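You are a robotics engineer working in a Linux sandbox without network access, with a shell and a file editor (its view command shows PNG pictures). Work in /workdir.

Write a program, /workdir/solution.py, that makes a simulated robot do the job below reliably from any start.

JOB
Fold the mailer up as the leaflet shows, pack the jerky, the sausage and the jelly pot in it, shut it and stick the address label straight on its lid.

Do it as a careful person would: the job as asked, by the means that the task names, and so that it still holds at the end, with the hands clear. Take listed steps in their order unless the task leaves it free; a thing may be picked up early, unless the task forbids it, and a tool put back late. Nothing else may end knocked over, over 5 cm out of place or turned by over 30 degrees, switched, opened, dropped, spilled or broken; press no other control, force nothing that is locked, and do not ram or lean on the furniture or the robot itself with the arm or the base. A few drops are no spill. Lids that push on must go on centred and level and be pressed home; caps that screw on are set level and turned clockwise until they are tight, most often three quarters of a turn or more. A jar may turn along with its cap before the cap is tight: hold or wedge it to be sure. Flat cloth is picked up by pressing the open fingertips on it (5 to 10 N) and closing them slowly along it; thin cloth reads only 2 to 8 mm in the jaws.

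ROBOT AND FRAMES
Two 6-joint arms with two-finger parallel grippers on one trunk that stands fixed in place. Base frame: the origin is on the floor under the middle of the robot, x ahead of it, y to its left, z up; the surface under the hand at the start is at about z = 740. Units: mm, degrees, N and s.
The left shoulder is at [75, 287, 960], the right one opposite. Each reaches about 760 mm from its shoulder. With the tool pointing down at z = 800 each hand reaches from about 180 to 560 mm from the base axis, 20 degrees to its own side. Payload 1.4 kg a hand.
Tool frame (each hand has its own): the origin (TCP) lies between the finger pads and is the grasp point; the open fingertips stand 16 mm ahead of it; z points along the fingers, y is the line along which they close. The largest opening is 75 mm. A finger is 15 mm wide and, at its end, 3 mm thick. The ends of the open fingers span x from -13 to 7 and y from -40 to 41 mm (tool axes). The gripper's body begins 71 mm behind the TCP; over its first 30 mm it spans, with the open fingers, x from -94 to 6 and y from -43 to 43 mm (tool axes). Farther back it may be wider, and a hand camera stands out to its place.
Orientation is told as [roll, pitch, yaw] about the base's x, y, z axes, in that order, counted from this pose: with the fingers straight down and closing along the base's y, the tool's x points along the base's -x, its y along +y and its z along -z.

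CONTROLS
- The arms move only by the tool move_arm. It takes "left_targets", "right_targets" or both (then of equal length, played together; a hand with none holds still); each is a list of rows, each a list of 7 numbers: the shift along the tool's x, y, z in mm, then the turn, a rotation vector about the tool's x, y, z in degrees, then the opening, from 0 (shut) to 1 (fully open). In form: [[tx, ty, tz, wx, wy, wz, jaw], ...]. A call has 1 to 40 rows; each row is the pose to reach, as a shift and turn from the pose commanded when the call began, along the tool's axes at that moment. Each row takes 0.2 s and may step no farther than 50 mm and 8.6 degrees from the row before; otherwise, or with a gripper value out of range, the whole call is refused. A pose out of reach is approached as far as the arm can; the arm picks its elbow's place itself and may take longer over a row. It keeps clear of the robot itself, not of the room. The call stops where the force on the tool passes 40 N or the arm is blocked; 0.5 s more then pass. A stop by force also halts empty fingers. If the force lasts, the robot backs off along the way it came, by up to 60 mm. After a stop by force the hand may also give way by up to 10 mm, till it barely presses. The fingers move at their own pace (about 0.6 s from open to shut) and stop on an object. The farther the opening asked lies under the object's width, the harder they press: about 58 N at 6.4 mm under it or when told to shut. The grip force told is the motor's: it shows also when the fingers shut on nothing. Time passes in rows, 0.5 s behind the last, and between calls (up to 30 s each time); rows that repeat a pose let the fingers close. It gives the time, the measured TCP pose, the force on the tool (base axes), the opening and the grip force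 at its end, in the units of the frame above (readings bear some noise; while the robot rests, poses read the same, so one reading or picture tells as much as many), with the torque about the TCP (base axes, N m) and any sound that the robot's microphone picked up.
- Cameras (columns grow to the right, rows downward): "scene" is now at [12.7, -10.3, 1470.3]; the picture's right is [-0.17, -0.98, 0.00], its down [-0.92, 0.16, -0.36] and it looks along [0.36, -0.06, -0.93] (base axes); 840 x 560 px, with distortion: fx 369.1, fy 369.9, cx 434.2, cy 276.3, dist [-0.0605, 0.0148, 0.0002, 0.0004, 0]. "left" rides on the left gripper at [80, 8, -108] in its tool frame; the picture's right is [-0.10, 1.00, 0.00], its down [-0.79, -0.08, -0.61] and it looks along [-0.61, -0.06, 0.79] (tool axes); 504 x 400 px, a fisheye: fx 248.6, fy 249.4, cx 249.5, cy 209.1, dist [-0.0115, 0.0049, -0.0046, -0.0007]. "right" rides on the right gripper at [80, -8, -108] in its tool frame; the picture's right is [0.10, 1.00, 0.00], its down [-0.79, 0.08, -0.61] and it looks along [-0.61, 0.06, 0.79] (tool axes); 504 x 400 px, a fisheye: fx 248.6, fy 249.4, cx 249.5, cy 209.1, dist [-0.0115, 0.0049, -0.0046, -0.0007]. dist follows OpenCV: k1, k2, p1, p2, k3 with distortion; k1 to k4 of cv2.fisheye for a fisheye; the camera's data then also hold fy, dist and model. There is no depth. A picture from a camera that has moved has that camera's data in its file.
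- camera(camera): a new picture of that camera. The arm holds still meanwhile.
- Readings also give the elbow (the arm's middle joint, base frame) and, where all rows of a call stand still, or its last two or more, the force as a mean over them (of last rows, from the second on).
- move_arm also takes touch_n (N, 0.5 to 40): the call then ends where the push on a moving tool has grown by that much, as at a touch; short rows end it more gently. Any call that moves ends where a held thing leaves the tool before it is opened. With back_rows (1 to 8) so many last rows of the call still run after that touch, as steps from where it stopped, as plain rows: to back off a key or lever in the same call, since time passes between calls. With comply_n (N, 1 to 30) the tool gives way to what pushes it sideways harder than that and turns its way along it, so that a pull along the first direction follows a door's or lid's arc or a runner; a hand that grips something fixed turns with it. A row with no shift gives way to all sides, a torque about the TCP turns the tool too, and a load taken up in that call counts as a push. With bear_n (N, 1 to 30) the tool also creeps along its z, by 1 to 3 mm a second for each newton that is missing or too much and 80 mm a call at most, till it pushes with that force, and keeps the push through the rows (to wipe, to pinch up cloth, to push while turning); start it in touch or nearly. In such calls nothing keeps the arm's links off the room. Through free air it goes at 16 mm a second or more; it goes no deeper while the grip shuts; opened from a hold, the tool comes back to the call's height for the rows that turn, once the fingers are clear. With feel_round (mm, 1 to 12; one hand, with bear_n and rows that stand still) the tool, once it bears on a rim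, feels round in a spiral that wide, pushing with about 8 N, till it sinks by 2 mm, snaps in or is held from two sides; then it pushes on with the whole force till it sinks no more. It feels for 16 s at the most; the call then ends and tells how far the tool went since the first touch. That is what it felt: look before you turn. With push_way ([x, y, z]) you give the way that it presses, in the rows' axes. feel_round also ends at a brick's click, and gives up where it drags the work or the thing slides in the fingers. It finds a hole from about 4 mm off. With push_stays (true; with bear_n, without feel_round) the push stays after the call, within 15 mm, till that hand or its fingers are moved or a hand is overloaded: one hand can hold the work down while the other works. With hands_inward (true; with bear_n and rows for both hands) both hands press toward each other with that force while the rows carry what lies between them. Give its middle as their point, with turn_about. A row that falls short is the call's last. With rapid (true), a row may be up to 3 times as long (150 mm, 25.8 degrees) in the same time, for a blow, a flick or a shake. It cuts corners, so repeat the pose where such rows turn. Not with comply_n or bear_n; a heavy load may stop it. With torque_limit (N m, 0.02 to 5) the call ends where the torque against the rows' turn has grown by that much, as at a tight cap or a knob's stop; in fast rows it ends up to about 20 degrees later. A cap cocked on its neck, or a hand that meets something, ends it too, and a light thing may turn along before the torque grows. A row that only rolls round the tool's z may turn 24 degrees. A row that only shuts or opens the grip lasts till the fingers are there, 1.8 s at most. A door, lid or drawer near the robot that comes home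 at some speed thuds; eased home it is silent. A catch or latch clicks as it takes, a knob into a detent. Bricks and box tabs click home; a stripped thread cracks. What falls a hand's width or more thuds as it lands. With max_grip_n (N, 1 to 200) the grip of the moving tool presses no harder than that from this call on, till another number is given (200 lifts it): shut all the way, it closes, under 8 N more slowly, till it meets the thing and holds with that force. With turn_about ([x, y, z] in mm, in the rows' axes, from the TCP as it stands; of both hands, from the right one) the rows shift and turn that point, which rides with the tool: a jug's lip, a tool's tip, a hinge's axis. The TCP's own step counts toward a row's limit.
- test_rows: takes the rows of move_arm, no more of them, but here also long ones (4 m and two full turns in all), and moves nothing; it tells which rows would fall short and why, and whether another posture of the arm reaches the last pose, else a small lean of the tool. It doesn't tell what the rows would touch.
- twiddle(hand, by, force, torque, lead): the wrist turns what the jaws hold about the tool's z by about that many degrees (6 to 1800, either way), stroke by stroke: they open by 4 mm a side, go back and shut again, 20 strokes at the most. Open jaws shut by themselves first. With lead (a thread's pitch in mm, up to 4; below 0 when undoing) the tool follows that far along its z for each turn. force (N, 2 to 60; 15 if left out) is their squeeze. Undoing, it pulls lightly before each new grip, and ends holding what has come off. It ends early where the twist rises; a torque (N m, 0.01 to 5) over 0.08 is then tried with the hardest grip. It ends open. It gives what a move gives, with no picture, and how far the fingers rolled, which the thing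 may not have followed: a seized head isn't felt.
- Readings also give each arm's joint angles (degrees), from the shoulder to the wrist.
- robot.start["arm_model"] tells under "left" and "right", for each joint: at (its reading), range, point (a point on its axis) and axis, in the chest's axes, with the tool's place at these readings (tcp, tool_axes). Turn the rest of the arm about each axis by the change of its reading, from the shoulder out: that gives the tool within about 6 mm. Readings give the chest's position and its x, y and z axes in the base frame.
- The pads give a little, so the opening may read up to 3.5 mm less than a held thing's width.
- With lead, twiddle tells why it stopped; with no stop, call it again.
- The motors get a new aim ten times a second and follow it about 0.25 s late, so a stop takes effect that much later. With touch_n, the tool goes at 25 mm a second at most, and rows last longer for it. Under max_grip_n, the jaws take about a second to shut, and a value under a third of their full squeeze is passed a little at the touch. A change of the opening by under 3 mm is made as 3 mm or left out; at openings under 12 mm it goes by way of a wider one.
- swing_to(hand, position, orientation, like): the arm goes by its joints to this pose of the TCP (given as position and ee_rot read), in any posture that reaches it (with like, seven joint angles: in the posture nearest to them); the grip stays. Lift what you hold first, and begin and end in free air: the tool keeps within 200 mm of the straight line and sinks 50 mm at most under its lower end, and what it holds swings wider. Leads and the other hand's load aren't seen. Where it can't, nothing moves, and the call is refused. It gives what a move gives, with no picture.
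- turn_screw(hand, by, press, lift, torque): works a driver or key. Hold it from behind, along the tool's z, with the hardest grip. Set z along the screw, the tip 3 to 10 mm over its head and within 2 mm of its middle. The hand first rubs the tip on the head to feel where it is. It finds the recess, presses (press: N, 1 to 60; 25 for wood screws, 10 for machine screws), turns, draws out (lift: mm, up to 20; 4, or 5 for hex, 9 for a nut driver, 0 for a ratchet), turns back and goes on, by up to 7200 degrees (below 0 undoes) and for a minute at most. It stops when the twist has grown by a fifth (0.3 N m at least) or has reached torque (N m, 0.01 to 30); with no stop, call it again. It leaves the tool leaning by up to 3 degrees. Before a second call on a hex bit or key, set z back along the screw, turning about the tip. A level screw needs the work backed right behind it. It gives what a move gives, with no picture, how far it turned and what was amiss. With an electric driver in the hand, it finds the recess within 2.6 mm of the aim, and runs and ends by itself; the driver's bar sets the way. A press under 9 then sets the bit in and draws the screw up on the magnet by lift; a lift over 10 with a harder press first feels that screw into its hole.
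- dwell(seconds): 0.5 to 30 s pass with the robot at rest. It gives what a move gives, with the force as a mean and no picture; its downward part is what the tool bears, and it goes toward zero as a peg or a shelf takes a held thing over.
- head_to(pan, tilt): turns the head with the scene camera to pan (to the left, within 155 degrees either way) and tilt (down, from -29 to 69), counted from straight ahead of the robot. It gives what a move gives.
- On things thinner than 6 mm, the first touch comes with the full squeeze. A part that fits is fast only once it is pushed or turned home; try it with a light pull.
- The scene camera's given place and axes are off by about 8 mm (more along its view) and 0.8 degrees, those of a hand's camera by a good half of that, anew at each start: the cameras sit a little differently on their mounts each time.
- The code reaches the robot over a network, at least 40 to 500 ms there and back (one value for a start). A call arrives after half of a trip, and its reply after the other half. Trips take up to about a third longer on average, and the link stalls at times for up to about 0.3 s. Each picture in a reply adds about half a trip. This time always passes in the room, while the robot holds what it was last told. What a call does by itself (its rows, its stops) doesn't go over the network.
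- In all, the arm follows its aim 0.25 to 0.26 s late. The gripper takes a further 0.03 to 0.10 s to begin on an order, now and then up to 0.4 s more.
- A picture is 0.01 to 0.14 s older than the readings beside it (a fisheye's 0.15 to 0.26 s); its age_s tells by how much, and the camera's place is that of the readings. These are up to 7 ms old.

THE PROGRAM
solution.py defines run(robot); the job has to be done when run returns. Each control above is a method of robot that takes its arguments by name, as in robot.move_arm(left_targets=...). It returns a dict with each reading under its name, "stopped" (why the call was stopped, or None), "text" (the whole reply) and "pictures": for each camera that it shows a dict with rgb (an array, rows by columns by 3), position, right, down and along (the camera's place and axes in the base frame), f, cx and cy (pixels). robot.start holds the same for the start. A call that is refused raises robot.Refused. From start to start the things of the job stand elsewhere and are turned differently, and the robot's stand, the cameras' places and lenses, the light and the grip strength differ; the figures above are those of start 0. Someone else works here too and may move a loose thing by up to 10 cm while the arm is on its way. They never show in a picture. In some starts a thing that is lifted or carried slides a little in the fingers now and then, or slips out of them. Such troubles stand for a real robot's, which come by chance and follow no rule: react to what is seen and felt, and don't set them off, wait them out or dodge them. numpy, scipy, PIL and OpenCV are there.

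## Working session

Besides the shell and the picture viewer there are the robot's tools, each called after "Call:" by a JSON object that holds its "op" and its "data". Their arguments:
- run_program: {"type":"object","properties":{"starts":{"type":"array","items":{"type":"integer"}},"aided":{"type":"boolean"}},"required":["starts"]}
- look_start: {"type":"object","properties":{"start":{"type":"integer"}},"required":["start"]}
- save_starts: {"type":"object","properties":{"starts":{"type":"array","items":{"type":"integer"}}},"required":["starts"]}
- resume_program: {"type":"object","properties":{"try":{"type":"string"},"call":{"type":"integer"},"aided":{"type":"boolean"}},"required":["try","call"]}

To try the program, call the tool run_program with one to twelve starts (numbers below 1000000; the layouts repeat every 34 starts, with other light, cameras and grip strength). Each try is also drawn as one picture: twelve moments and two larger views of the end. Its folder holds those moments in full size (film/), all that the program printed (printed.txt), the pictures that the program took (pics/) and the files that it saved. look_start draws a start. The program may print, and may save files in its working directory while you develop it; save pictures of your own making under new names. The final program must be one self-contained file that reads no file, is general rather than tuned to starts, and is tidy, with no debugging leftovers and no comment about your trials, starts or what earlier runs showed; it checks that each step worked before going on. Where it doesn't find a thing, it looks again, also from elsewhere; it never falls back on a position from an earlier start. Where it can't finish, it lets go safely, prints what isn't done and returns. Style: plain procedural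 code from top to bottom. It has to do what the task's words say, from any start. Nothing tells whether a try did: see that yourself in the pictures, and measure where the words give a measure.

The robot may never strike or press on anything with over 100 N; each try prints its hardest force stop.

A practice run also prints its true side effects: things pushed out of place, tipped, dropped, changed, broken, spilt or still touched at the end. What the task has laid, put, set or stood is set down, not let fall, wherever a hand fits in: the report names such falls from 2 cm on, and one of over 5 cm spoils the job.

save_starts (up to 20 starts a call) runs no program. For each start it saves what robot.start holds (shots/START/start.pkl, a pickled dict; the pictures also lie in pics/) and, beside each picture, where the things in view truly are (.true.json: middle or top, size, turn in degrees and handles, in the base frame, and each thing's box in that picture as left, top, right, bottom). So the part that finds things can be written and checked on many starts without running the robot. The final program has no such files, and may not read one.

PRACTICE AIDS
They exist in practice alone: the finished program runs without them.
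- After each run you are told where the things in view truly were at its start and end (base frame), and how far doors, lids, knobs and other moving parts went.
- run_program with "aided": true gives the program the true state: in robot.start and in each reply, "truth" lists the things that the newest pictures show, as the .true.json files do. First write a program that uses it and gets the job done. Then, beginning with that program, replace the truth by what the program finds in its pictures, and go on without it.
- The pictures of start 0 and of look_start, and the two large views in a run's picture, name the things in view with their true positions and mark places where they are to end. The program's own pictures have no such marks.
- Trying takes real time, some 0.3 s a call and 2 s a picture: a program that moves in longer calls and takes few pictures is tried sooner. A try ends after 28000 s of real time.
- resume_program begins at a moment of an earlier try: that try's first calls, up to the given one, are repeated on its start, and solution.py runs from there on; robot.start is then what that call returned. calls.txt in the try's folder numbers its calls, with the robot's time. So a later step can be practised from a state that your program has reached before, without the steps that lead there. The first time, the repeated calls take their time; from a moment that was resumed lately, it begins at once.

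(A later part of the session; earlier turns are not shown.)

```bash
cd /workdir; cat src/1_core.py
```

```text
"""Fold a mailer from its flat blank, pack three foods in it, shut it and label it.

The arms and cameras are first calibrated on the flat blank. From then on a jointed model of the
card is fitted to the pictures before and after each step. Units: mm, degrees, N.
A pose is (TCP position, tool axes as columns, jaw gap), where None keeps what is commanded.
Mailer axes: origin on the table under the middle of the floor, x to its right, y to its lid.
"""
import re
from contextlib import suppress
from itertools import product
from types import SimpleNamespace

import cv2
import numpy as np
from scipy.ndimage import map_coordinates
from scipy.optimize import least_squares
from scipy.spatial.transform import Rotation

S = SimpleNamespace()  # all that is known about the robot and the things
X, Y, Z = np.eye(3)
TABLE_Z = 740.0
SIDE = {'left': 1, 'right': -1}
OTHER = {'left': 'right', 'right': 'left'}


class Failure(Exception):
    """A step cannot be done."""


# ---------------------------------------------------------------- geometry

def vec(*values):
    return np.array(values, float)


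def unit(v):
    return v / np.linalg.norm(v, axis=-1, keepdims=True)


def cos_sin(angle):
    return np.cos(np.radians(angle)), np.sin(np.radians(angle))


def wrap(angle):
    return (angle + 180) % 360 - 180


def rot(axis, angle):
    x, y, z = axis
    c, s = cos_sin(angle)
    k = np.array([[0, -z, y], [z, 0, -x], [-y, x, 0]])
    return np.eye(3) + s * k + (1 - c) * k @ k


def from_turn(turn):
    return Rotation.from_rotvec(turn, degrees=True).as_matrix()


def to_turn(R):
    return Rotation.from_matrix(R).as_rotvec(degrees=True)


def frame(z, x):
    """Tool axes with the fingers along z and the camera's side toward x."""
    z = unit(z)
    x = unit(x - z * (x @ z))
    return np.column_stack([x, np.cross(z, x), z])


def tilted(way, tilt, camera_side):
    """Tool axes that point down, with the fingertips leading toward `way` by `tilt`."""
    c, s = cos_sin(tilt)
    return frame(way * s - Z * c, camera_side * (1, 1, 0))


def tip(point, R, gap=None, x=0, y=0):
    """The pose that puts the spot (x, y) of the fingertips' plane at `point`."""
    return point - R @ vec(x, y, TIP[2]), R, gap


def against(point, normal, R):
    """The pose whose shut fingertips touch a panel's middle plane at `point`, pushing along `normal`."""
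    return tip(point - normal * (1.5 + np.abs(normal @ R) @ (6.5, 3, 0)), R, 0)


# ---------------------------------------------------------------- arms

DOWN = np.diag([-1.0, 1, -1])
TIP = vec(0, 0, 16)
OPEN = 75
LIMITS = vec([-148, 173], [-88, 118], [40, 175], [-88, 88], [2, 178], [-118, 118])
STIFFNESS = vec(80, 80, 80, 10, 10, 10)  # N m / rad
LEVERS = vec(.5, .5, .45, .25, .18, .06)  # about the longest lever of the fingertips at each joint, m
SAG = vec(0, 1.8, 0, 3.5, 4.5, 4.5)  # unread bend of each joint per metre of the hand's lever
HAND_BALLS = vec([90, 0, -118, 22], [-44, 0, -115, 32], [-44, 0, -170, 34], [-77, 37, -67, 22], [-77, -37, -67, 22],
                 [-4, 46, -55, 14], [-4, -46, -55, 14])  # x, y, z and radius in the tool's frame
# An arm's errors: six joint offsets, a shift of the whole arm, shift and turn of its camera.
ARM_SPREAD = vec(1, 1, 1, 3, 3, 3, 15, 6, 5, 5, 5, 5, .5, .5, .5)


def shoulder(hand):
    return vec(60, 300 * SIDE[hand], 960)


def forward(hand, q):
    """TCP position, tool axes and Jacobian (per radian, in metres) at these joint angles."""
    s = SIDE[hand]
    links = ((-s * Z, q[0], (20, 0, 0)), (Y, q[1], (0, 0, 264)), (Y, q[2] - 90, (245, 0, 60)),
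             (Y, q[3] - 90, (0, 0, -74)), (s * X, q[4] - 90, (0, 0, 0)), (s * Z, q[5], (-44, 0, -166.3)))
    p, R, points, axes = shoulder(hand), np.eye(3), [], []
    for axis, angle, link in links:
        points.append(p)
        axes.append(R @ axis)
        R = R @ rot(axis, angle)
        p = p + R @ link
    return p, R @ DOWN, np.hstack([np.cross(axes, p - points) / 1000, axes]).T


def inverse(hand, p, R):
    """Joint angles for a pose. Beyond reach the elbow comes out stretched, outside its limits."""
    s = SIDE[hand]
    d = p - R @ vec(44, 0, 166.3) - shoulder(hand)
    bearing = np.degrees(np.arctan2(d[1], d[0]))
    m = rot(Z, -bearing) @ R @ DOWN
    pitch, roll = np.degrees(np.arctan2([m[0, 2], m[1, 0]], [m[2, 2], m[1, 1]]))
    swing = np.degrees(np.arcsin(np.clip(-m[1, 2], -1, 1)))
    wrist = vec(np.hypot(d[0], d[1]) - 20, 0, d[2]) + rot(Y, pitch) @ vec(0, 0, 74)
    upper, fore = 264, np.hypot(245, 60)
    bend = np.arccos(np.clip((wrist @ wrist - upper ** 2 - fore ** 2) / (2 * upper * fore), -1, 1))
    lift = np.degrees(np.arctan2(wrist[0], wrist[2]) - np.arctan2(fore * np.sin(bend), upper + fore * np.cos(bend)))
    elbow = np.degrees(bend + np.arctan2(60, 245))
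    return vec(-s * bearing, lift, elbow, wrap(pitch - lift - elbow + 180), 90 + s * swing, s * roll)


def torques(R, jacobian, force, at):
    return jacobian.T @ np.r_[force, np.cross(R @ at / 1000, force)]


def joint_error(hand, q, errors):
    _, R, jacobian = forward(hand, q)
    return errors[:6] + SAG * torques(R, jacobian, -Z, vec(-20, 0, -90))


def true_pose(hand, q, errors):
    """Where the tool truly is when its motors read q."""
    p, R, _ = forward(hand, q + joint_error(hand, q, errors))
    return p + errors[6:9], R


def true_joints(hand, pose):
    return inverse(hand, pose[0] - S.errors[hand][6:9], pose[1])


def motor_joints(hand, pose):
    q = true_joints(hand, pose)
    return q - joint_error(hand, q, S.errors[hand])


def reachable(hand, pose):
    """The pose itself, or else the one within the joints' limits that turns the tool least about its fingertips."""
    p, R, gap = pose
    q, low, high = motor_joints(hand, pose), LIMITS[:, 0] + 1, LIMITS[:, 1] - 1
    if np.all((low <= q) & (q <= high)):
        return pose

    def miss(q):
        at, axes = true_pose(hand, q, S.errors[hand])
        return np.r_[at + axes @ TIP - p - R @ TIP, .4 * to_turn(R.T @ axes)]

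    q = least_squares(miss, q.clip(low + 1, high - 1), bounds=(low, high), ftol=1e-3).x
    return *true_pose(hand, q, S.errors[hand]), gap


def margin(hand, pose):
    """How far the nearest joint stays from its limit; below zero the pose is out of reach."""
    q = true_joints(hand, pose)
    q = np.array([q, q - S.errors[hand][:6]])
    return min((q - LIMITS[:, 0]).min(), (LIMITS[:, 1] - q).min())


def room_from_walls(p, R):
    """The hand's room from the leaflet ahead and from the wall on the left."""
    return S.walls - ((p + HAND_BALLS[:, :3] @ R.T)[:, :2] + HAND_BALLS[:, 3:]).max(0)


def ease(hand, pose):
    """The least of the joints' margin and the hand's room from the walls and from the shelf that carries the arms."""
    p, R, _ = forward(hand, motor_joints(hand, pose))
    x, y, z = (p + HAND_BALLS[:, :3] @ R.T).T
    outside = np.linalg.norm(np.clip([x - 152, np.abs(y) - 440, np.abs(z - 832) - 40], 0, None), axis=0)
    return min(margin(hand, pose), (outside - HAND_BALLS[:, 3]).min() - 18, *room_from_walls(*pose[:2]))


def read_pose(hand):
    turn = Rotation.from_euler('xyz', S.reply[hand + '_ee_rot'], degrees=True)
    return vec(*S.reply[hand + '_position']), turn.as_matrix() @ DOWN


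def read_joints(hand):
    return inverse(hand, *read_pose(hand))


def jaw_gap(hand):
    return S.reply[hand + '_finger_gap']


def where(hand, at=TIP):
    """The true place of a point of the tool."""
    p, R = true_pose(hand, read_joints(hand), S.errors[hand])
    return p + R @ at


def commanded(hand):
    p, R, gap = S.command[hand]
    return *true_pose(hand, inverse(hand, p, R), S.errors[hand]), gap


def lean(hand, pose, force, at=TIP):
    """The pose to command so that the soft arm stands at `pose` and pushes with `force`."""
    q = true_joints(hand, reachable(hand, pose))
    _, R, jacobian = forward(hand, q)
    p, R, _ = forward(hand, q + np.degrees(torques(R, jacobian, force, at) / STIFFNESS))
    return p + S.errors[hand][6:9], R, pose[2]


def call(control, **arguments):
    try:
        reply = getattr(S.robot, control)(**arguments)
    except S.robot.Refused as refusal:
        raise Failure(f'{control} was refused: {refusal}') from refusal
    if 'left_position' in reply:
        S.reply = {key: value for key, value in reply.items() if key != 'pictures'}
    S.clicks += str(reply.get('heard')).count('click')
    return reply


def dwell(seconds):
    call('dwell', seconds=seconds)


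def rows_between(hand, start, goal, count):
    """Motor poses at even steps of a straight move."""
    (p, R, gap), twist = start, to_turn(start[1].T @ goal[1])
    poses = [(p + (goal[0] - p) * share, R @ from_turn(twist * share), gap + (goal[2] - gap) * share)
             for share in np.linspace(0, 1, count + 1)]
    return [(*forward(hand, motor_joints(hand, reachable(hand, pose)))[:2], pose[2]) for pose in poses]


def steps_needed(start, goal, step, turn):
    return max(np.linalg.norm(goal[0] - start[0]) / step, np.linalg.norm(to_turn(start[1].T @ goal[1])) / turn)


def cut_into_rows(paths, step, turn):
    """Rows for the hands' paths, played together, each with the number of its way point."""
    now, rows = {hand: commanded(hand) for hand in paths}, []
    for number, goals in enumerate(zip(*paths.values())):
        goal = {hand: reachable(hand, [old if new is None else new for old, new in zip(now[hand], pose)])
                for hand, pose in zip(paths, goals)}
        fewest = int(max(steps_needed(now[hand], goal[hand], step, turn) for hand in paths)) + 1
        for count in (fewest, fewest + 1, 2 * fewest + 1, 6 * fewest):
            legs = [rows_between(hand, now[hand], goal[hand], count) for hand in paths]
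            if max(steps_needed(a, b, 49, 8.4) for leg in legs for a, b in zip(leg, leg[1:])) < 1:
                break
        rows += [(number, dict(zip(paths, row))) for row in list(zip(*legs))[1:]]
        now = goal
    return rows


def send(rows, options):
    """One move_arm call; tells why it ended early, or None."""
    targets = {}
    for hand in rows[0]:
        p0, R0, _ = S.command[hand]
        targets[hand + '_targets'] = [[*(R0.T @ (p - p0)).tolist(), *to_turn(R0.T @ R).tolist(),
                                       float(np.clip(gap / OPEN, 0, 1))] for p, R, gap in (row[hand] for row in rows)]
    reply = call('move_arm', **targets, **options)
    short = [int(re.search(r'\d+', reply[key])[0]) for key in reply if 'out of reach' in key]
    S.command.update(rows[min(short, default=0) - 1])  # a row that falls short is the call's last
    if reply['stopped']:
        S.command = {hand: (*read_pose(hand), S.command[hand][2]) for hand in SIDE}
    S.adrift.update(SIDE if reply['stopped'] else rows[0] if short else ())
    return reply['stopped'] or ('out of reach' if short else None)


def move_hands(paths, step=30, turn=8, **options):
    """Take one or both hands through their way points; tells why they stopped early, or None."""
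    resting = {hand: [commanded(hand)] for hand in SIDE if hand not in paths}
    for _ in range(3):
        rows, stop = cut_into_rows(paths, step, turn), None
        while rows and not stop:
            batch, rows = rows[:40], rows[40:]
            stop = send([row for _, row in batch], options)
        if stop and resting:  # a stop also takes the push off a hand that holds the card down
            send([row for _, row in cut_into_rows(resting, 10, turn)], {})
        if not stop or 'left the tool' not in stop:
            break
        # Card that slides between the jaws is reported as a lost load: go on from that row.
        reached = min(batch, key=lambda item: sum(
            np.linalg.norm(p - S.command[hand][0]) + abs(gap - jaw_gap(hand)) for hand, (p, _, gap) in item[1].items()))
        paths = {hand: path[reached[0]:] for hand, path in paths.items()}
    return stop


def move(hand, *poses, **options):
    return move_hands({hand: list(poses)}, **options)


def jaws(hand, gap, force=200):
    move(hand, (None, None, gap), max_grip_n=force)


def follow(hand, poses, limit):
    """Push something along: overshoot each pose by as much as the joints give way just then, up to `limit` N."""
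    for pose in poses:
        give = inverse(hand, *S.command[hand][:2]) - read_joints(hand)
        most = 1 + np.degrees(limit * LEVERS / STIFFNESS)
        p, R, _ = forward(hand, true_joints(hand, reachable(hand, pose)) + give / max(1, np.abs(give / most).max()))
        move(hand, (p + S.errors[hand][6:9], R, pose[2]), step=15)


def realign(hand):
    """After a stop the commanded pose is known only roughly: in free air, name it outright."""
    if hand in S.adrift:
        p, R, _ = S.command[hand]
        with suppress(Failure):
            call('swing_to', hand=hand, position=p.tolist(),
                 orientation=Rotation.from_matrix(R @ DOWN).as_euler('xyz', degrees=True).tolist(),
                 like=np.insert(inverse(hand, p, R), 2, 0).tolist())
            S.adrift.discard(hand)


def lift_off(*hands, height=100):
    """Take the push off these hands where they stand, and raise them."""
    poses = {hand: true_pose(hand, read_joints(hand), S.errors[hand]) for hand in hands}
    if not move_hands({hand: [(p + 3 * Z, R, None), (p + height * Z, R, None)] for hand, (p, R) in poses.items()}, step=20):
        for hand in hands:
            realign(hand)


def travel(hand, goal, height=0):
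    """A long move, by the joints, with the fingertips no lower than at either end or than `height`."""
    def off_the_walls(p, R):
        return p + np.append(room_from_walls(p, R).clip(None, 0), 0)

    goal = reachable(hand, (off_the_walls(*goal[:2]), *goal[1:]))
    for _ in range(2):
        start, path = commanded(hand), []
        lowest = max(TABLE_Z + height, min((p + R @ TIP)[2] for p, R, _ in (start, goal)))
        q0, q1 = true_joints(hand, start), true_joints(hand, goal)
        for q in np.linspace(q0, q1, int(np.abs(q1 - q0).max() / 6) + 2):
            p, R, _ = forward(hand, q)
            p = off_the_walls(p + S.errors[hand][6:9], R)
            path.append((p + Z * max(0, lowest - (p + R @ TIP)[2]), R, None))
        stop = move(hand, *path, goal, step=45)
        if not stop or np.linalg.norm(where(hand) - goal[0] - goal[1] @ TIP) < 25:
            return realign(hand)
        lift_off(hand, height=50)
    raise Failure(f'the {hand} hand could not get there: {stop}')


def park(*hands):
    """Put the open hands aside, the higher one first, where their cameras see the middle of the table."""
    for hand in sorted(hands, key=lambda hand: -where(hand)[2]):
        if where(hand)[2] < TABLE_Z + 40:
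            lift_off(hand)
        outward = unit(vec(-.2, SIDE[hand], 0))
        travel(hand, tip(vec(350, 350 * SIDE[hand], 965), tilted(-outward, 30, outward), OPEN))
```

```bash
cd /workdir; cat src/2_vision.py
```

```text
# ---------------------------------------------------------------- pictures

def add_colours(view):
    """Measure the picture's colours against the table's."""
    red, green, blue = cv2.split(cv2.GaussianBlur(view.rgb.astype(np.float32), (0, 0), .8) + 1)
    warmth, greenness = np.log(red / blue), np.log(green / np.sqrt(red * blue))
    lit = red + green + blue > 90
    table_warmth = np.percentile(cv2.blur(warmth, (7, 7))[lit], 6)
    view.warmth = (warmth - table_warmth) / .8  # 0 on the table, 1 on card, about 0.4 on grey
    bare = lit & (np.abs(view.warmth) < .1)
    view.greenness = greenness - np.median(greenness[bare])
    view.light = green / np.median(green[bare])
    view.redness = red - np.exp(table_warmth) * blue  # zero on the table, in light or shade
    view.table = (view.warmth < .22) & (np.abs(view.greenness) < .08) & (view.light > .3)
    view.card = (np.abs(view.warmth - 1.1) < .35) & (np.abs(view.greenness) < .09)


def take_picture(camera):
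    """A view: a picture with its camera's true place."""
    if camera in SIDE:
        dwell(.5)
    view = SimpleNamespace(**call('camera', camera=camera)['pictures'][camera], camera=camera)
    view.eye = view.read_eye = vec(*view.position)
    view.axes = view.read_axes = np.column_stack([view.right, view.down, view.along])
    if camera in SIDE:
        p, R = read_pose(camera)
        view.q, view.gap = read_joints(camera), jaw_gap(camera)
        view.read_eye, view.read_axes = R.T @ (view.eye - p), R.T @ view.axes
    add_colours(view)
    return placed(view, S.errors[camera])


def placed(view, errors):
    """The view with its camera where it truly is, given these errors of its mount and arm."""
    p, R = true_pose(view.camera, view.q, errors) if view.camera in SIDE else (np.zeros(3), np.eye(3))
    return SimpleNamespace(**{**vars(view), 'eye': p + R @ (view.read_eye + errors[-6:-3]),
                              'axes': R @ from_turn(errors[-3:]) @ view.read_axes})


def project(view, points):
    x, y, z = np.moveaxis((points - view.eye) @ view.axes, -1, 0)
    k = view.dist
    if view.model == 'fisheye':
        r = np.hypot(x, y) + 1e-9
        angle = np.arctan2(r, z)
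        a = np.minimum(angle, 1.4) ** 2
        scale = angle * (1 + a * (k[0] + a * (k[1] + a * (k[2] + a * k[3])))) / r
        u, v = x * scale, y * scale
    else:
        x, y = x / z, y / z
        a = x * x + y * y
        scale = 1 + a * (k[0] + a * (k[1] + a * k[4]))
        u = x * scale + 2 * k[2] * x * y + k[3] * (a + 2 * x * x)
        v = y * scale + 2 * k[3] * x * y + k[2] * (a + 2 * y * y)
    return np.stack([view.f * u + view.cx, view.fy * v + view.cy], -1)


def sample(image, pixels, outside=0):
    return map_coordinates(image, [pixels[..., 1], pixels[..., 0]], order=1, cval=outside)


def square(half, cell):
    """A level grid of offsets; rows run along y and columns along x."""
    line = np.arange(-round(half / cell), round(half / cell) + 1) * cell
    return np.stack([*np.meshgrid(line, line), np.zeros((len(line),) * 2)], -1)


def draw(shape, polygons):
    mask = np.zeros(shape, np.uint8)
    for polygon in polygons:
        cv2.fillPoly(mask, [np.round(polygon * 16).astype(np.int32)], 1, shift=4)
    return mask


def closed_line(corners, spacing):
    """Points along a polygon, its corners among them."""
    corners = vec(*corners)
    return np.vstack([np.linspace(a, b, int(np.linalg.norm(b - a) / spacing) + 1, endpoint=False)
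                      for a, b in zip(corners, np.roll(corners, -1, 0))])


def find_table(view):
    """Note the table's rectangle, short of the leaflet at its back."""
    ground = vec(500, 0, TABLE_Z) + square(800, 5)
    bare = sample(view.table.astype(np.float32), project(view, ground)) > .9
    bare = cv2.morphologyEx(bare.astype(np.uint8), cv2.MORPH_OPEN, np.ones((5, 5)))
    _, blobs, stats, _ = cv2.connectedComponentsWithStats(bare)
    near = (ground[..., 0] > 100) & (ground[..., 0] < 700)
    points = ground[(blobs > 0) & (stats[blobs, cv2.CC_STAT_AREA] > 1500) & near][:, :2]
    if len(points) < 4000:
        raise Failure('the table is not in sight')
    S.table = SimpleNamespace(front=np.percentile(points[:, 0], .5) + 5, back=750,
                              left=np.percentile(points[:, 1], 99.7), right=np.percentile(points[:, 1], .3))
    S.walls = vec(S.table.back, S.table.left + 40)


def over_table(view):
    """The part of the picture that has the table as its background."""
    t = S.table
    rim = closed_line([(t.front, t.left, TABLE_Z), (t.back, t.left, TABLE_Z),
                       (t.back, t.right, TABLE_Z), (t.front, t.right, TABLE_Z)], 20)
    return draw(view.table.shape, [project(view, rim)]) > 0


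def match(view, layers, stencil, middle, half, turns, cell, plane=np.eye(3)):
    """The best score, place and turn of a flat stencil laid on a plane through `middle`."""
    reach = 85
    ground = middle + square(half + reach, cell) @ plane.T
    pixels = project(view, ground)
    maps = np.dstack([sample(layer.astype(np.float32), pixels) for layer in layers])
    offsets, best = square(reach, cell), (-np.inf, middle, 0)
    for turn in turns:
        along, across, _ = np.moveaxis(np.abs(offsets @ rot(Z, turn)), -1, 0)
        weights = np.dstack(stencil(along, across)).astype(np.float32)
        score = cv2.matchTemplate(maps, weights / weights.clip(0).sum(), cv2.TM_CCORR)
        row, column = np.unravel_index(score.argmax(), score.shape)
        if score.max() > best[0]:
            best = score.max(), ground[row + len(offsets) // 2, column + len(offsets) // 2], turn
    return best


def inside(distance):
    """1 within a border and 0 beyond it, with a soft step; `distance` counts outward."""
    return np.clip(.5 - distance / 2, 0, 1)


def jerky_stencil(along, across):
    box, sticker = (inside(np.maximum(along - a, across - b)) for a, b in ((50, 26), (42, 19.5)))
    return box - 1.5 * sticker, .3 * sticker - .6 * (box - sticker)


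def sausage_stencil(along, across):
    out = np.hypot(np.maximum(along - 51, 0), across) - 19
    band = inside(along - 28)
    return inside(out) * (2 - 2 * band) - inside(out - 8) * (1 - band), (2 * inside(out) - inside(out - 6)) * band * .5


def jelly_stencil(along, across):
    out = np.hypot(along, across) - 23
    return [2 * inside(out) - inside(out - 7)]


def label_stencil(along, across):
    out = np.maximum(along - 42, across - 30)
    return [2 * inside(out) - inside(out - 8) - .8 * inside(out + 7)]


# size: length, width, height; face: the height of what its stencil shows
THINGS = {
    'sausage': SimpleNamespace(size=(140, 38, 36), face=18, stencil=sausage_stencil, colours=('red', 'cream')),
    'jerky': SimpleNamespace(size=(100, 52, 20), face=20, stencil=jerky_stencil, colours=('green', 'cream')),
    'jelly pot': SimpleNamespace(size=(46, 46, 38), face=37, stencil=jelly_stencil, colours=('gold',)),
    'label': SimpleNamespace(size=(84, 60, 0), face=75, stencil=label_stencil, colours=('white',)),
}
FOODS = ('sausage', 'jerky', 'jelly pot')


def colour(view, name):
    warmth, greenness, light = view.warmth, view.greenness, view.light
    return {'red': (warmth > .8) & (greenness < -.11),
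            'green': (warmth < .85) & (greenness > .12) & (light < 1),
            'gold': (warmth > .75) & (greenness > .06) & (light > .45),
            'cream': (np.abs(warmth - .55) < .25) & (np.abs(greenness) < .12) & (light > .95),
            'white': (np.abs(warmth - .35) < .3) & (light > 1.25)}[name]


def find_thing(view, name, near, half, raised=0):
    """A food or the label within `half` of a place: its middle at table height and its turn, or None."""
    thing = THINGS[name]
    layers = [colour(view, shade) for shade in thing.colours]
    middle = vec(near[0], near[1], TABLE_Z + raised + thing.face)
    turns = [0] if name == 'jelly pot' else np.arange(-90, 90, 5)
    _, middle, turn = match(view, layers, thing.stencil, middle, half, turns, 3)
    score, middle, turn = match(view, layers, thing.stencil, middle, 6, turn + np.arange(-5, 5.1, .5), 1)
    found = SimpleNamespace(place=vec(*middle[:2], TABLE_Z), turn=turn, score=score)
    return found if score > (.55 if name == 'label' else .4) else None


# ---------------------------------------------------------------- the model of the card

def card_panels():
    """name: (parent, a point of its hinge, the way it reaches out from there, its flat outline)."""
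    def mirrored(half):
        return half + [(-x, y) for x, y in half[::-1]]

    panels = {
        'floor': (None, (0, 0), (1, 0), mirrored([(100.9, -61.5), (100.9, 61.5)])),
        'front': ('floor', (0, -61.5), (0, -1), mirrored([(97.5, -61.5), (97.5, -131.3), (11, -131.3), (6, -122.5)])),
        'back': ('floor', (0, 61.5), (0, 1), mirrored([(97.5, 61.5), (97.5, 130.7)])),
        'lid': ('back', (0, 130.7), (0, 1), mirrored([(90, 130.7), (90, 250)])),
        'flap': ('lid', (0, 250), (0, 1), mirrored([(85, 250), (85, 294), (80, 305), (72, 311), (63, 313.2)])),
    }
    ear = [(97.5, 64.5), (152, 64.5), (156, 69.5), (156, 112.5), (131, 126.5), (97.5, 128.8)]
    wing = [(90, 132.5), (101, 135), (111, 139.5), (120, 146), (131, 156.5), (150, 184), (150, 221.7), (90, 244.5)]
    for side, s in (('left', -1), ('right', 1)):
        for name, parent, hinge, outline in (
                ('front ear', 'front', 97.5, [(x, -y) for x, y in ear]),
                ('back ear', 'back', 97.5, ear),
                ('wing', 'lid', 90, wing),
                ('outer', 'floor', 100.9, [(100.9, -63), (169.7, -63), (169.7, 63), (100.9, 63)]),
                ('top', side + ' outer', 169.7, [(169.7, -59), (176.6, -58.5), (176.6, 58.5), (169.7, 59)]),
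                ('inner', side + ' top', 176.6, [(176.6, -58.5), (245.5, -55.6), (245.5, 55.6), (176.6, 58.5)])):
            panels[f'{side} {name}'] = (parent, (s * hinge, 0), (s, 0), [(s * x, y) for x, y in outline])
    return panels


PANELS = card_panels()
RIMS = {name: closed_line([(x, y, 1.5) for x, y in panel[3]], 7) for name, panel in PANELS.items()}
RIM_ENDS = np.cumsum([len(rim) for rim in RIMS.values()])[:-1]
RIM_NEXT = np.concatenate([np.roll(part, -1) for part in np.split(np.arange(sum(map(len, RIMS.values()))), RIM_ENDS)])
HINGES = list(PANELS)[1:]
LINE_WEIGHT = 2


def card_points(box):
    """The rims of all panels and their normals; box holds x, y, yaw and each hinge's angle."""
    frames = {'floor': (rot(Z, box['yaw']), vec(box['x'], box['y'], TABLE_Z))}
    for name in HINGES:
        parent, hinge, (dx, dy), _ = PANELS[name]
        (R, p), fold, hinge = frames[parent], rot((dy, -dx, 0), box[name]), vec(*hinge, 1.5)
        frames[name] = R @ fold, p + R @ (hinge - fold @ hinge)
    return (np.vstack([RIMS[name] @ R.T + p for name, (R, p) in frames.items()]),
            np.vstack([np.tile(R[:, 2], (len(RIMS[name]), 1)) for name, (R, _) in frames.items()]))


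def silhouette(view, points):
    return draw(view.table.shape, np.split(project(view, points), RIM_ENDS))


def box_point(x, y, z):
    return vec(S.box['x'], S.box['y'], TABLE_Z) + box_way(x, y, z)


def box_way(x, y, z):
    return rot(Z, S.box['yaw']) @ vec(x, y, z)


def in_box(point):
    return (point - box_point(0, 0, 0)) @ rot(Z, S.box['yaw'])


def card_evidence(view):
    """1 where the picture shows card, -1 where it shows the table."""
    return (view.card & over_table(view)).astype(np.float32) - view.table


def best_shift(evidence, mask, reach):
    """The score of the best shift of a mask over the evidence, and that shift in pixels."""
    padded = cv2.copyMakeBorder(evidence, reach, reach, reach, reach, cv2.BORDER_CONSTANT)
    score = cv2.matchTemplate(padded, mask.astype(np.float32), cv2.TM_CCORR)
    _, best, _, shift = cv2.minMaxLoc(score)
    return best, vec(*shift) - reach


def search_box(view, turns, reach):
    """Shift and turn the whole model to where it covers the card in the scene picture best."""
    evidence, tries = card_evidence(view), []
    for turn in turns:
        box = {**S.box, 'yaw': wrap(S.box['yaw'] + turn)}
        tries.append((*best_shift(evidence, silhouette(view, card_points(box)[0]), reach), box))
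    _, shift, S.box = max(tries, key=lambda item: item[0])
    ground = box_point(0, 0, 0) + square(3 * reach, 2).reshape(-1, 3)
    miss = project(view, ground) - project(view, box_point(0, 0, 0)) - shift
    S.box['x'], S.box['y'], _ = ground[np.argmin(np.hypot(*miss.T))]


def rim_edges(view, box, reach):
    """Where the card's outline against the table is seen, within `reach` pixels of the model's.

    Gives the rim points concerned, their face (+-1.5 mm), their outward normals in the picture
    and the seen edge's coordinate along each normal.
    """
    points, normals = card_points(box)
    mask = (silhouette(view, points + 1.5 * normals) | silhouette(view, points - 1.5 * normals)).astype(np.float32)
    middles = (points + points[RIM_NEXT]) / 2
    pixels = project(view, middles)
    across = unit((project(view, points[RIM_NEXT]) - project(view, points)) @ [[0, 1], [-1, 0]] + 1e-9)
    index, outward = np.tile(np.arange(len(points)), 2), np.vstack([across, -across])
    thick = (project(view, middles + 1.5 * normals) - pixels)[index]
    face = np.sign((thick * outward).sum(1))
    pixels = pixels[index] + face[:, None] * thick
    free = sum(sample(mask, pixels + k * outward, 1) for k in (2, 4)) < .05
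    index, outward, face, pixels = index[free], outward[free], face[free], pixels[free]

    offsets = np.arange(-reach - 4, reach + 4.1, .5)
    scan = pixels[:, None] + offsets[:, None] * outward[:, None]
    warmth, redness = sample(view.warmth, scan, .5), sample(view.redness, scan)
    card_to_table = (np.minimum(warmth[:, :-14], warmth[:, 2:-12]) > .72) & \
                    (np.maximum(warmth[:, 12:-2], warmth[:, 14:]) < .27)
    fall, offsets = redness[:, 5:-9] - redness[:, 9:-5], offsets[8:-8]
    before, here, after = fall[:, :-2], fall[:, 1:-1], fall[:, 2:]
    peak = card_to_table[:, 1:-1] & (here >= before) & (here > after)
    exact = offsets + .25 * (before - after) / np.minimum(before - 2 * here + after, -1e-6)
    nearest = np.argmin(np.where(peak, np.abs(offsets), np.inf), 1)
    seen = (pixels * outward).sum(1) + exact[np.arange(len(index)), nearest]
    found = peak.any(1)
    return SimpleNamespace(index=index[found], face=1.5 * face[found], outward=outward[found], seen=seen[found])


def edge_misses(view, edges, points, normals):
    spots = (points[edges.index] + points[RIM_NEXT[edges.index]]) / 2 + edges.face[:, None] * normals[edges.index]
    return (project(view, spots) * edges.outward).sum(1) - edges.seen


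def solve(misses, x, mean, spread, scale, rounds=2):
    """Gauss-Newton steps on misses (pixels), shy of those beyond `scale`, with a prior on x."""
    for _ in range(rounds):
        miss = misses(x)
        slope = np.column_stack([misses(x + .01 * d) - miss for d in np.diag(spread)]) / .01
        weight = .25 / (1 + (miss / scale) ** 2)
        normal = slope.T @ (slope * weight[:, None]) + np.eye(len(x))
        x = x - spread * np.linalg.solve(normal, slope.T @ (weight * miss) + (x - mean) / spread)
    return x


def fit_edges(model, mean, spread, reaches):
    """Fit x, where model(x) gives a box and views, to the card's outline; gives x and the edges used."""
    x = mean
    for reach in reaches:
        box, views = model(x)
        edges = [rim_edges(view, box, reach) for view in views]

        def misses(trial):
            trial_box, trial_views = model(trial)
            card = card_points(trial_box)
            return np.concatenate([edge_misses(view, part, *card) for view, part in zip(trial_views, edges)])

        x = solve(misses, x, mean, spread, reach / 4)
    return x, edges


def fit_box(views, loose=()):
    """Bring the model in line with the views; `loose` names the hinges that may have moved far."""
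    names = ['x', 'y', 'yaw'] + HINGES
    spread = vec(10, 10, 5, *(.1 if name in S.fixed else 15 if name in loose else 1 if abs(S.box[name]) < 5 else 4
                              for name in HINGES))
    x, edges = fit_edges(lambda x: (dict(zip(names, x)), views), vec(*(S.box[name] for name in names)),
                         spread, (10, 6, 3, 3))
    S.box = dict(zip(names, x))
    return edges


def disagreement(view):
    """The share of the card in the picture that the model does not account for, either way."""
    evidence, mask = card_evidence(view), silhouette(view, card_points(S.box)[0])
    wrong = np.where(mask > 0, evidence < 0, evidence > 0).astype(np.uint8)
    wrong = cv2.erode(wrong, np.ones((3, 3))) & cv2.dilate(mask, np.ones((41, 41)))
    return wrong.sum() / max(1, (mask * np.abs(evidence)).sum())


def line_evidence(view):
    """Positive along cut edges and borders of the card, slightly negative on its smooth faces."""
    known = (view.card | view.table).astype(np.uint8)
    known = cv2.erode(cv2.morphologyEx(known, cv2.MORPH_CLOSE, np.ones((5, 5))), np.ones((5, 5)))
    shade = np.log(view.light)
    slope = cv2.GaussianBlur(np.hypot(*np.gradient(shade)), (0, 0), 1)
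    plain = np.median(slope[view.card]) if view.card.any() else 0
    return (np.clip((slope - plain) / .04, 0, 1) - .15).astype(np.float32) * known


def sketch(view, points):
    """The model's picture: 1 on its panels, 2 on the rims that are in sight."""
    image, rims = np.zeros(view.table.shape, np.uint8), np.split(points, RIM_ENDS)
    pixels = np.split(np.round(16 * project(view, points)).astype(np.int32), RIM_ENDS)
    depth = [np.linalg.norm(rim.mean(0) - view.eye) + 1000 * (rim[:, 2].max() < TABLE_Z + 8) for rim in rims]
    for index in np.argsort(depth)[::-1]:
        cv2.fillPoly(image, [pixels[index]], 1, shift=4)
        cv2.polylines(image, [pixels[index]], True, 2, 2, shift=4)
    return image


def scan_hinges(views, ranges):
    """Try each of these hinges through its range and keep the angle that fits the pictures best."""
    evidence = [(card_evidence(view), LINE_WEIGHT * line_evidence(view)) for view in views] if ranges else []

    def score(angles):
        points = card_points({**S.box, **angles})[0]
        total = -sum(abs(angle - ranges[name][0]) for name, angle in angles.items())
        for view, (card, lines) in zip(views, evidence):
            image = sketch(view, points)
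            total += card[image > 0].sum() * .3 + lines[image == 2].sum()
        return total

    if 'flap' in ranges:  # the lid and its flap can only be told together
        S.box.update(max(({'lid': lid, 'flap': flap} for lid in np.arange(*ranges['lid'][1:], 7.)
                          for flap in np.arange(*ranges['flap'][1:], 13.)), key=score))
    for name, (_, low, high) in ranges.items():
        S.box.update(max(({name: angle} for angle in np.arange(low, high + 1, 4.)), key=score))
    for reach, step in ((12, 3), (3, 1)):
        for name in ranges:
            S.box.update(max(({name: S.box[name] + change} for change in range(-reach, reach + 1, step)), key=score))


def ear_angle(view, name):
    """The angle at which an ear's cut edge lies best on the lines of the picture."""
    index, angles = list(PANELS).index(name), np.arange(30, 111, 2)
    edge = (np.abs(RIMS[name][:, :2]) > (104, 66)).all(1)
    rims = np.array([np.split(card_points({**S.box, name: angle})[0], RIM_ENDS)[index][edge] for angle in angles])
    return angles[np.argmax(sample(line_evidence(view), project(view, rims)).mean(1) - .001 * np.abs(angles - 88))]


def look(*hands, **ranges):
    """Update the model from the scene camera and these hands' cameras.

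    Each range is (expected, lowest, highest) for a hinge that was just worked on.
    """
    views = [take_picture(camera) for camera in ('scene', *hands)]
    ranges = {name.replace('_', ' '): limits for name, limits in ranges.items() if name.replace('_', ' ') not in S.fixed}
    S.box.update({name: limits[0] for name, limits in ranges.items()})
    start, fits = S.box.copy(), []
    searches = ((), 0), ((-10, -5, 0, 5, 10), 25), (range(-60, 61, 5), 90), (range(0, 360, 6), 130)
    for turns, reach in searches[:3] if S.fixed else searches:
        if reach:
            S.box = start.copy()
            search_box(views[0], turns, reach)
        for _ in range(2 if ranges else 1):
            scan_hinges(views, ranges)
            fit_box(views, ranges)
        fits.append((disagreement(views[0]) + .004 * len(fits), S.box))
        if fits[-1][0] < .02 + .004 * len(fits):
            break
    S.box = min(fits, key=lambda fit: fit[0])[1]
    return views


# ---------------------------------------------------------------- calibration

SCENE_SPREAD = vec(10, 10, 12, .8, .8, .8)
# For the left hand, mirrored for the right: fingertips, bearing and size of the tilt, camera's bearing.
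CALIBRATION_POSES = (((400, 190, 880), -90, 10, 100), ((380, 60, 870), -90, 45, 90), ((470, 110, 890), -10, 40, 100),
                     ((400, 120, 870), -90, 45, 180), ((340, 40, 900), 0, 5, 170), ((450, -60, 880), -30, 40, 200),
                     ((350, 130, 890), 160, 10, 130))


def find_blank():
    """Find the table and the flat blank, and fit the scene camera's place to its outline."""
    view = take_picture('scene')
    find_table(view)
    S.box = {'x': 400, 'y': -50, 'yaw': 0, **dict.fromkeys(HINGES, 0)}
    for turns, reach in ((range(0, 360, 10), 170), (range(0, 360, 6), 60), (range(-12, 13, 2), 30)):
        search_box(view, turns, reach)

    def model(x):
        return {**S.box, 'x': x[0], 'y': x[1], 'yaw': x[2]}, [placed(view, x[3:])]

    x, (edges,) = fit_edges(model, np.r_[S.box['x'], S.box['y'], S.box['yaw'], S.errors['scene']],
                            np.r_[30, 30, 10, SCENE_SPREAD], (12, 8, 5, 3, 3))
    S.box, (view,) = model(x)
    S.errors['scene'] = x[3:]
    return (view, edges) if len(edges.seen) > 100 and disagreement(view) < .05 else None


def outline_in_hand_view(view):
    """The blank's edges in a picture whose camera is some degrees off its reading."""
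    _, shift = best_shift(card_evidence(view), silhouette(view, card_points(S.box)[0]), 45)
    guess = np.r_[0, 0, 0, view.axes @ np.degrees(vec(shift[1], -shift[0], 0) / view.f)]

    def model(x):
        return S.box, [SimpleNamespace(**{**vars(view), 'eye': view.eye + x[:3], 'axes': from_turn(x[3:]) @ view.axes})]

    return fit_edges(model, guess, vec(8, 8, 8, 3, 3, 3), (25, 15, 8, 4, 3))[1][0]


def fingertips_in(views):
    """Pairs of a corner of an open fingertip, in the tool's frame, and the pixel that shows it."""
    first, pairs = views[0], []
    for s in (1, -1):
        corner = vec(7, s * (first.gap / 2 + 1.2), TIP[2])
        expected = project(SimpleNamespace(**{**vars(first), 'eye': first.read_eye, 'axes': first.read_axes}), corner)
        pixels = expected + square(22, .25)[..., :2]
        patches = [sample(view.light, pixels) for view in views]
        shade = np.mean([patch / np.percentile(patch, 70) for patch in patches], 0)
        dark = (shade < (np.percentile(shade, 4) + np.percentile(shade, 70)) / 2).astype(np.uint8)
        blobs = cv2.connectedComponents(dark)[1]
        finger = pixels[blobs == np.bincount(blobs[-1], dark[-1]).argmax()]
        end = finger[finger[:, 1] < finger[:, 1].min() + 2]
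        if np.ptp(end[:, 0]) < 9:
            pairs.append((corner, vec(end[:, 0].mean(), end[:, 1].min())))
    return pairs


def adjust(sightings):
    """Fit the blank's place and the errors of all cameras and arms to the sightings together."""
    fingertips = {hand: fingertips_in([view for view, _ in sightings if view.camera == hand]) for hand in SIDE}

    def unpack(x):
        return {**S.box, 'x': x[0], 'y': x[1], 'yaw': x[2]}, {'scene': x[3:9], 'left': x[9:24], 'right': x[24:]}

    def misses(x):
        box, errors = unpack(x)
        card, parts = card_points(box), []
        for view, edges in sightings:
            view = placed(view, errors[view.camera])
            parts.append(edge_misses(view, edges, *card))
            if view.camera in SIDE:
                p, R = true_pose(view.camera, view.q, errors[view.camera])
                parts += [2 * (project(view, p + R @ corner) - pixel) for corner, pixel in fingertips[view.camera]]
        return np.concatenate(parts)

    mean = np.r_[S.box['x'], S.box['y'], S.box['yaw'], np.zeros(36)]
    x = np.r_[mean[:3], S.errors['scene'], np.zeros(30)]
    for scale in (100, 5, 1.5):
        x = solve(misses, x, mean, np.r_[30, 30, 10, SCENE_SPREAD, ARM_SPREAD, ARM_SPREAD], scale)
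    S.box, S.errors = unpack(x)
    return np.median(np.abs(misses(x)))


def calibrate():
    """Show the flat blank to each hand's camera from several sides."""
    for pan, tilt in ((0, 62), (-8, 66), (8, 58)):
        call('head_to', pan=pan, tilt=tilt)
        S.errors = {'scene': np.zeros(6), 'left': np.zeros(15), 'right': np.zeros(15)}
        park('left', 'right')
        sightings = [find_blank()]
        if not sightings[0]:
            continue
        for hand, s in SIDE.items():
            for point, bearing, lead, camera_side in CALIBRATION_POSES:
                R = tilted(rot(Z, s * bearing) @ X, lead, rot(Z, s * camera_side) @ X)
                travel(hand, tip(vec(1, s, 1) * point, R, OPEN))
                view = take_picture(hand)
                sightings.append((view, outline_in_hand_view(view)))
            park(hand)
        before = box_point(0, 250, 0), box_point(0, -130, 0)
        look()
        undisturbed = np.abs(np.subtract(before, (box_point(0, 250, 0), box_point(0, -130, 0)))).max() < 3
        if undisturbed and adjust(sightings) < .8:
            return
    raise Failure('the flat blank was not found, or the cameras could not be calibrated on it')
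```

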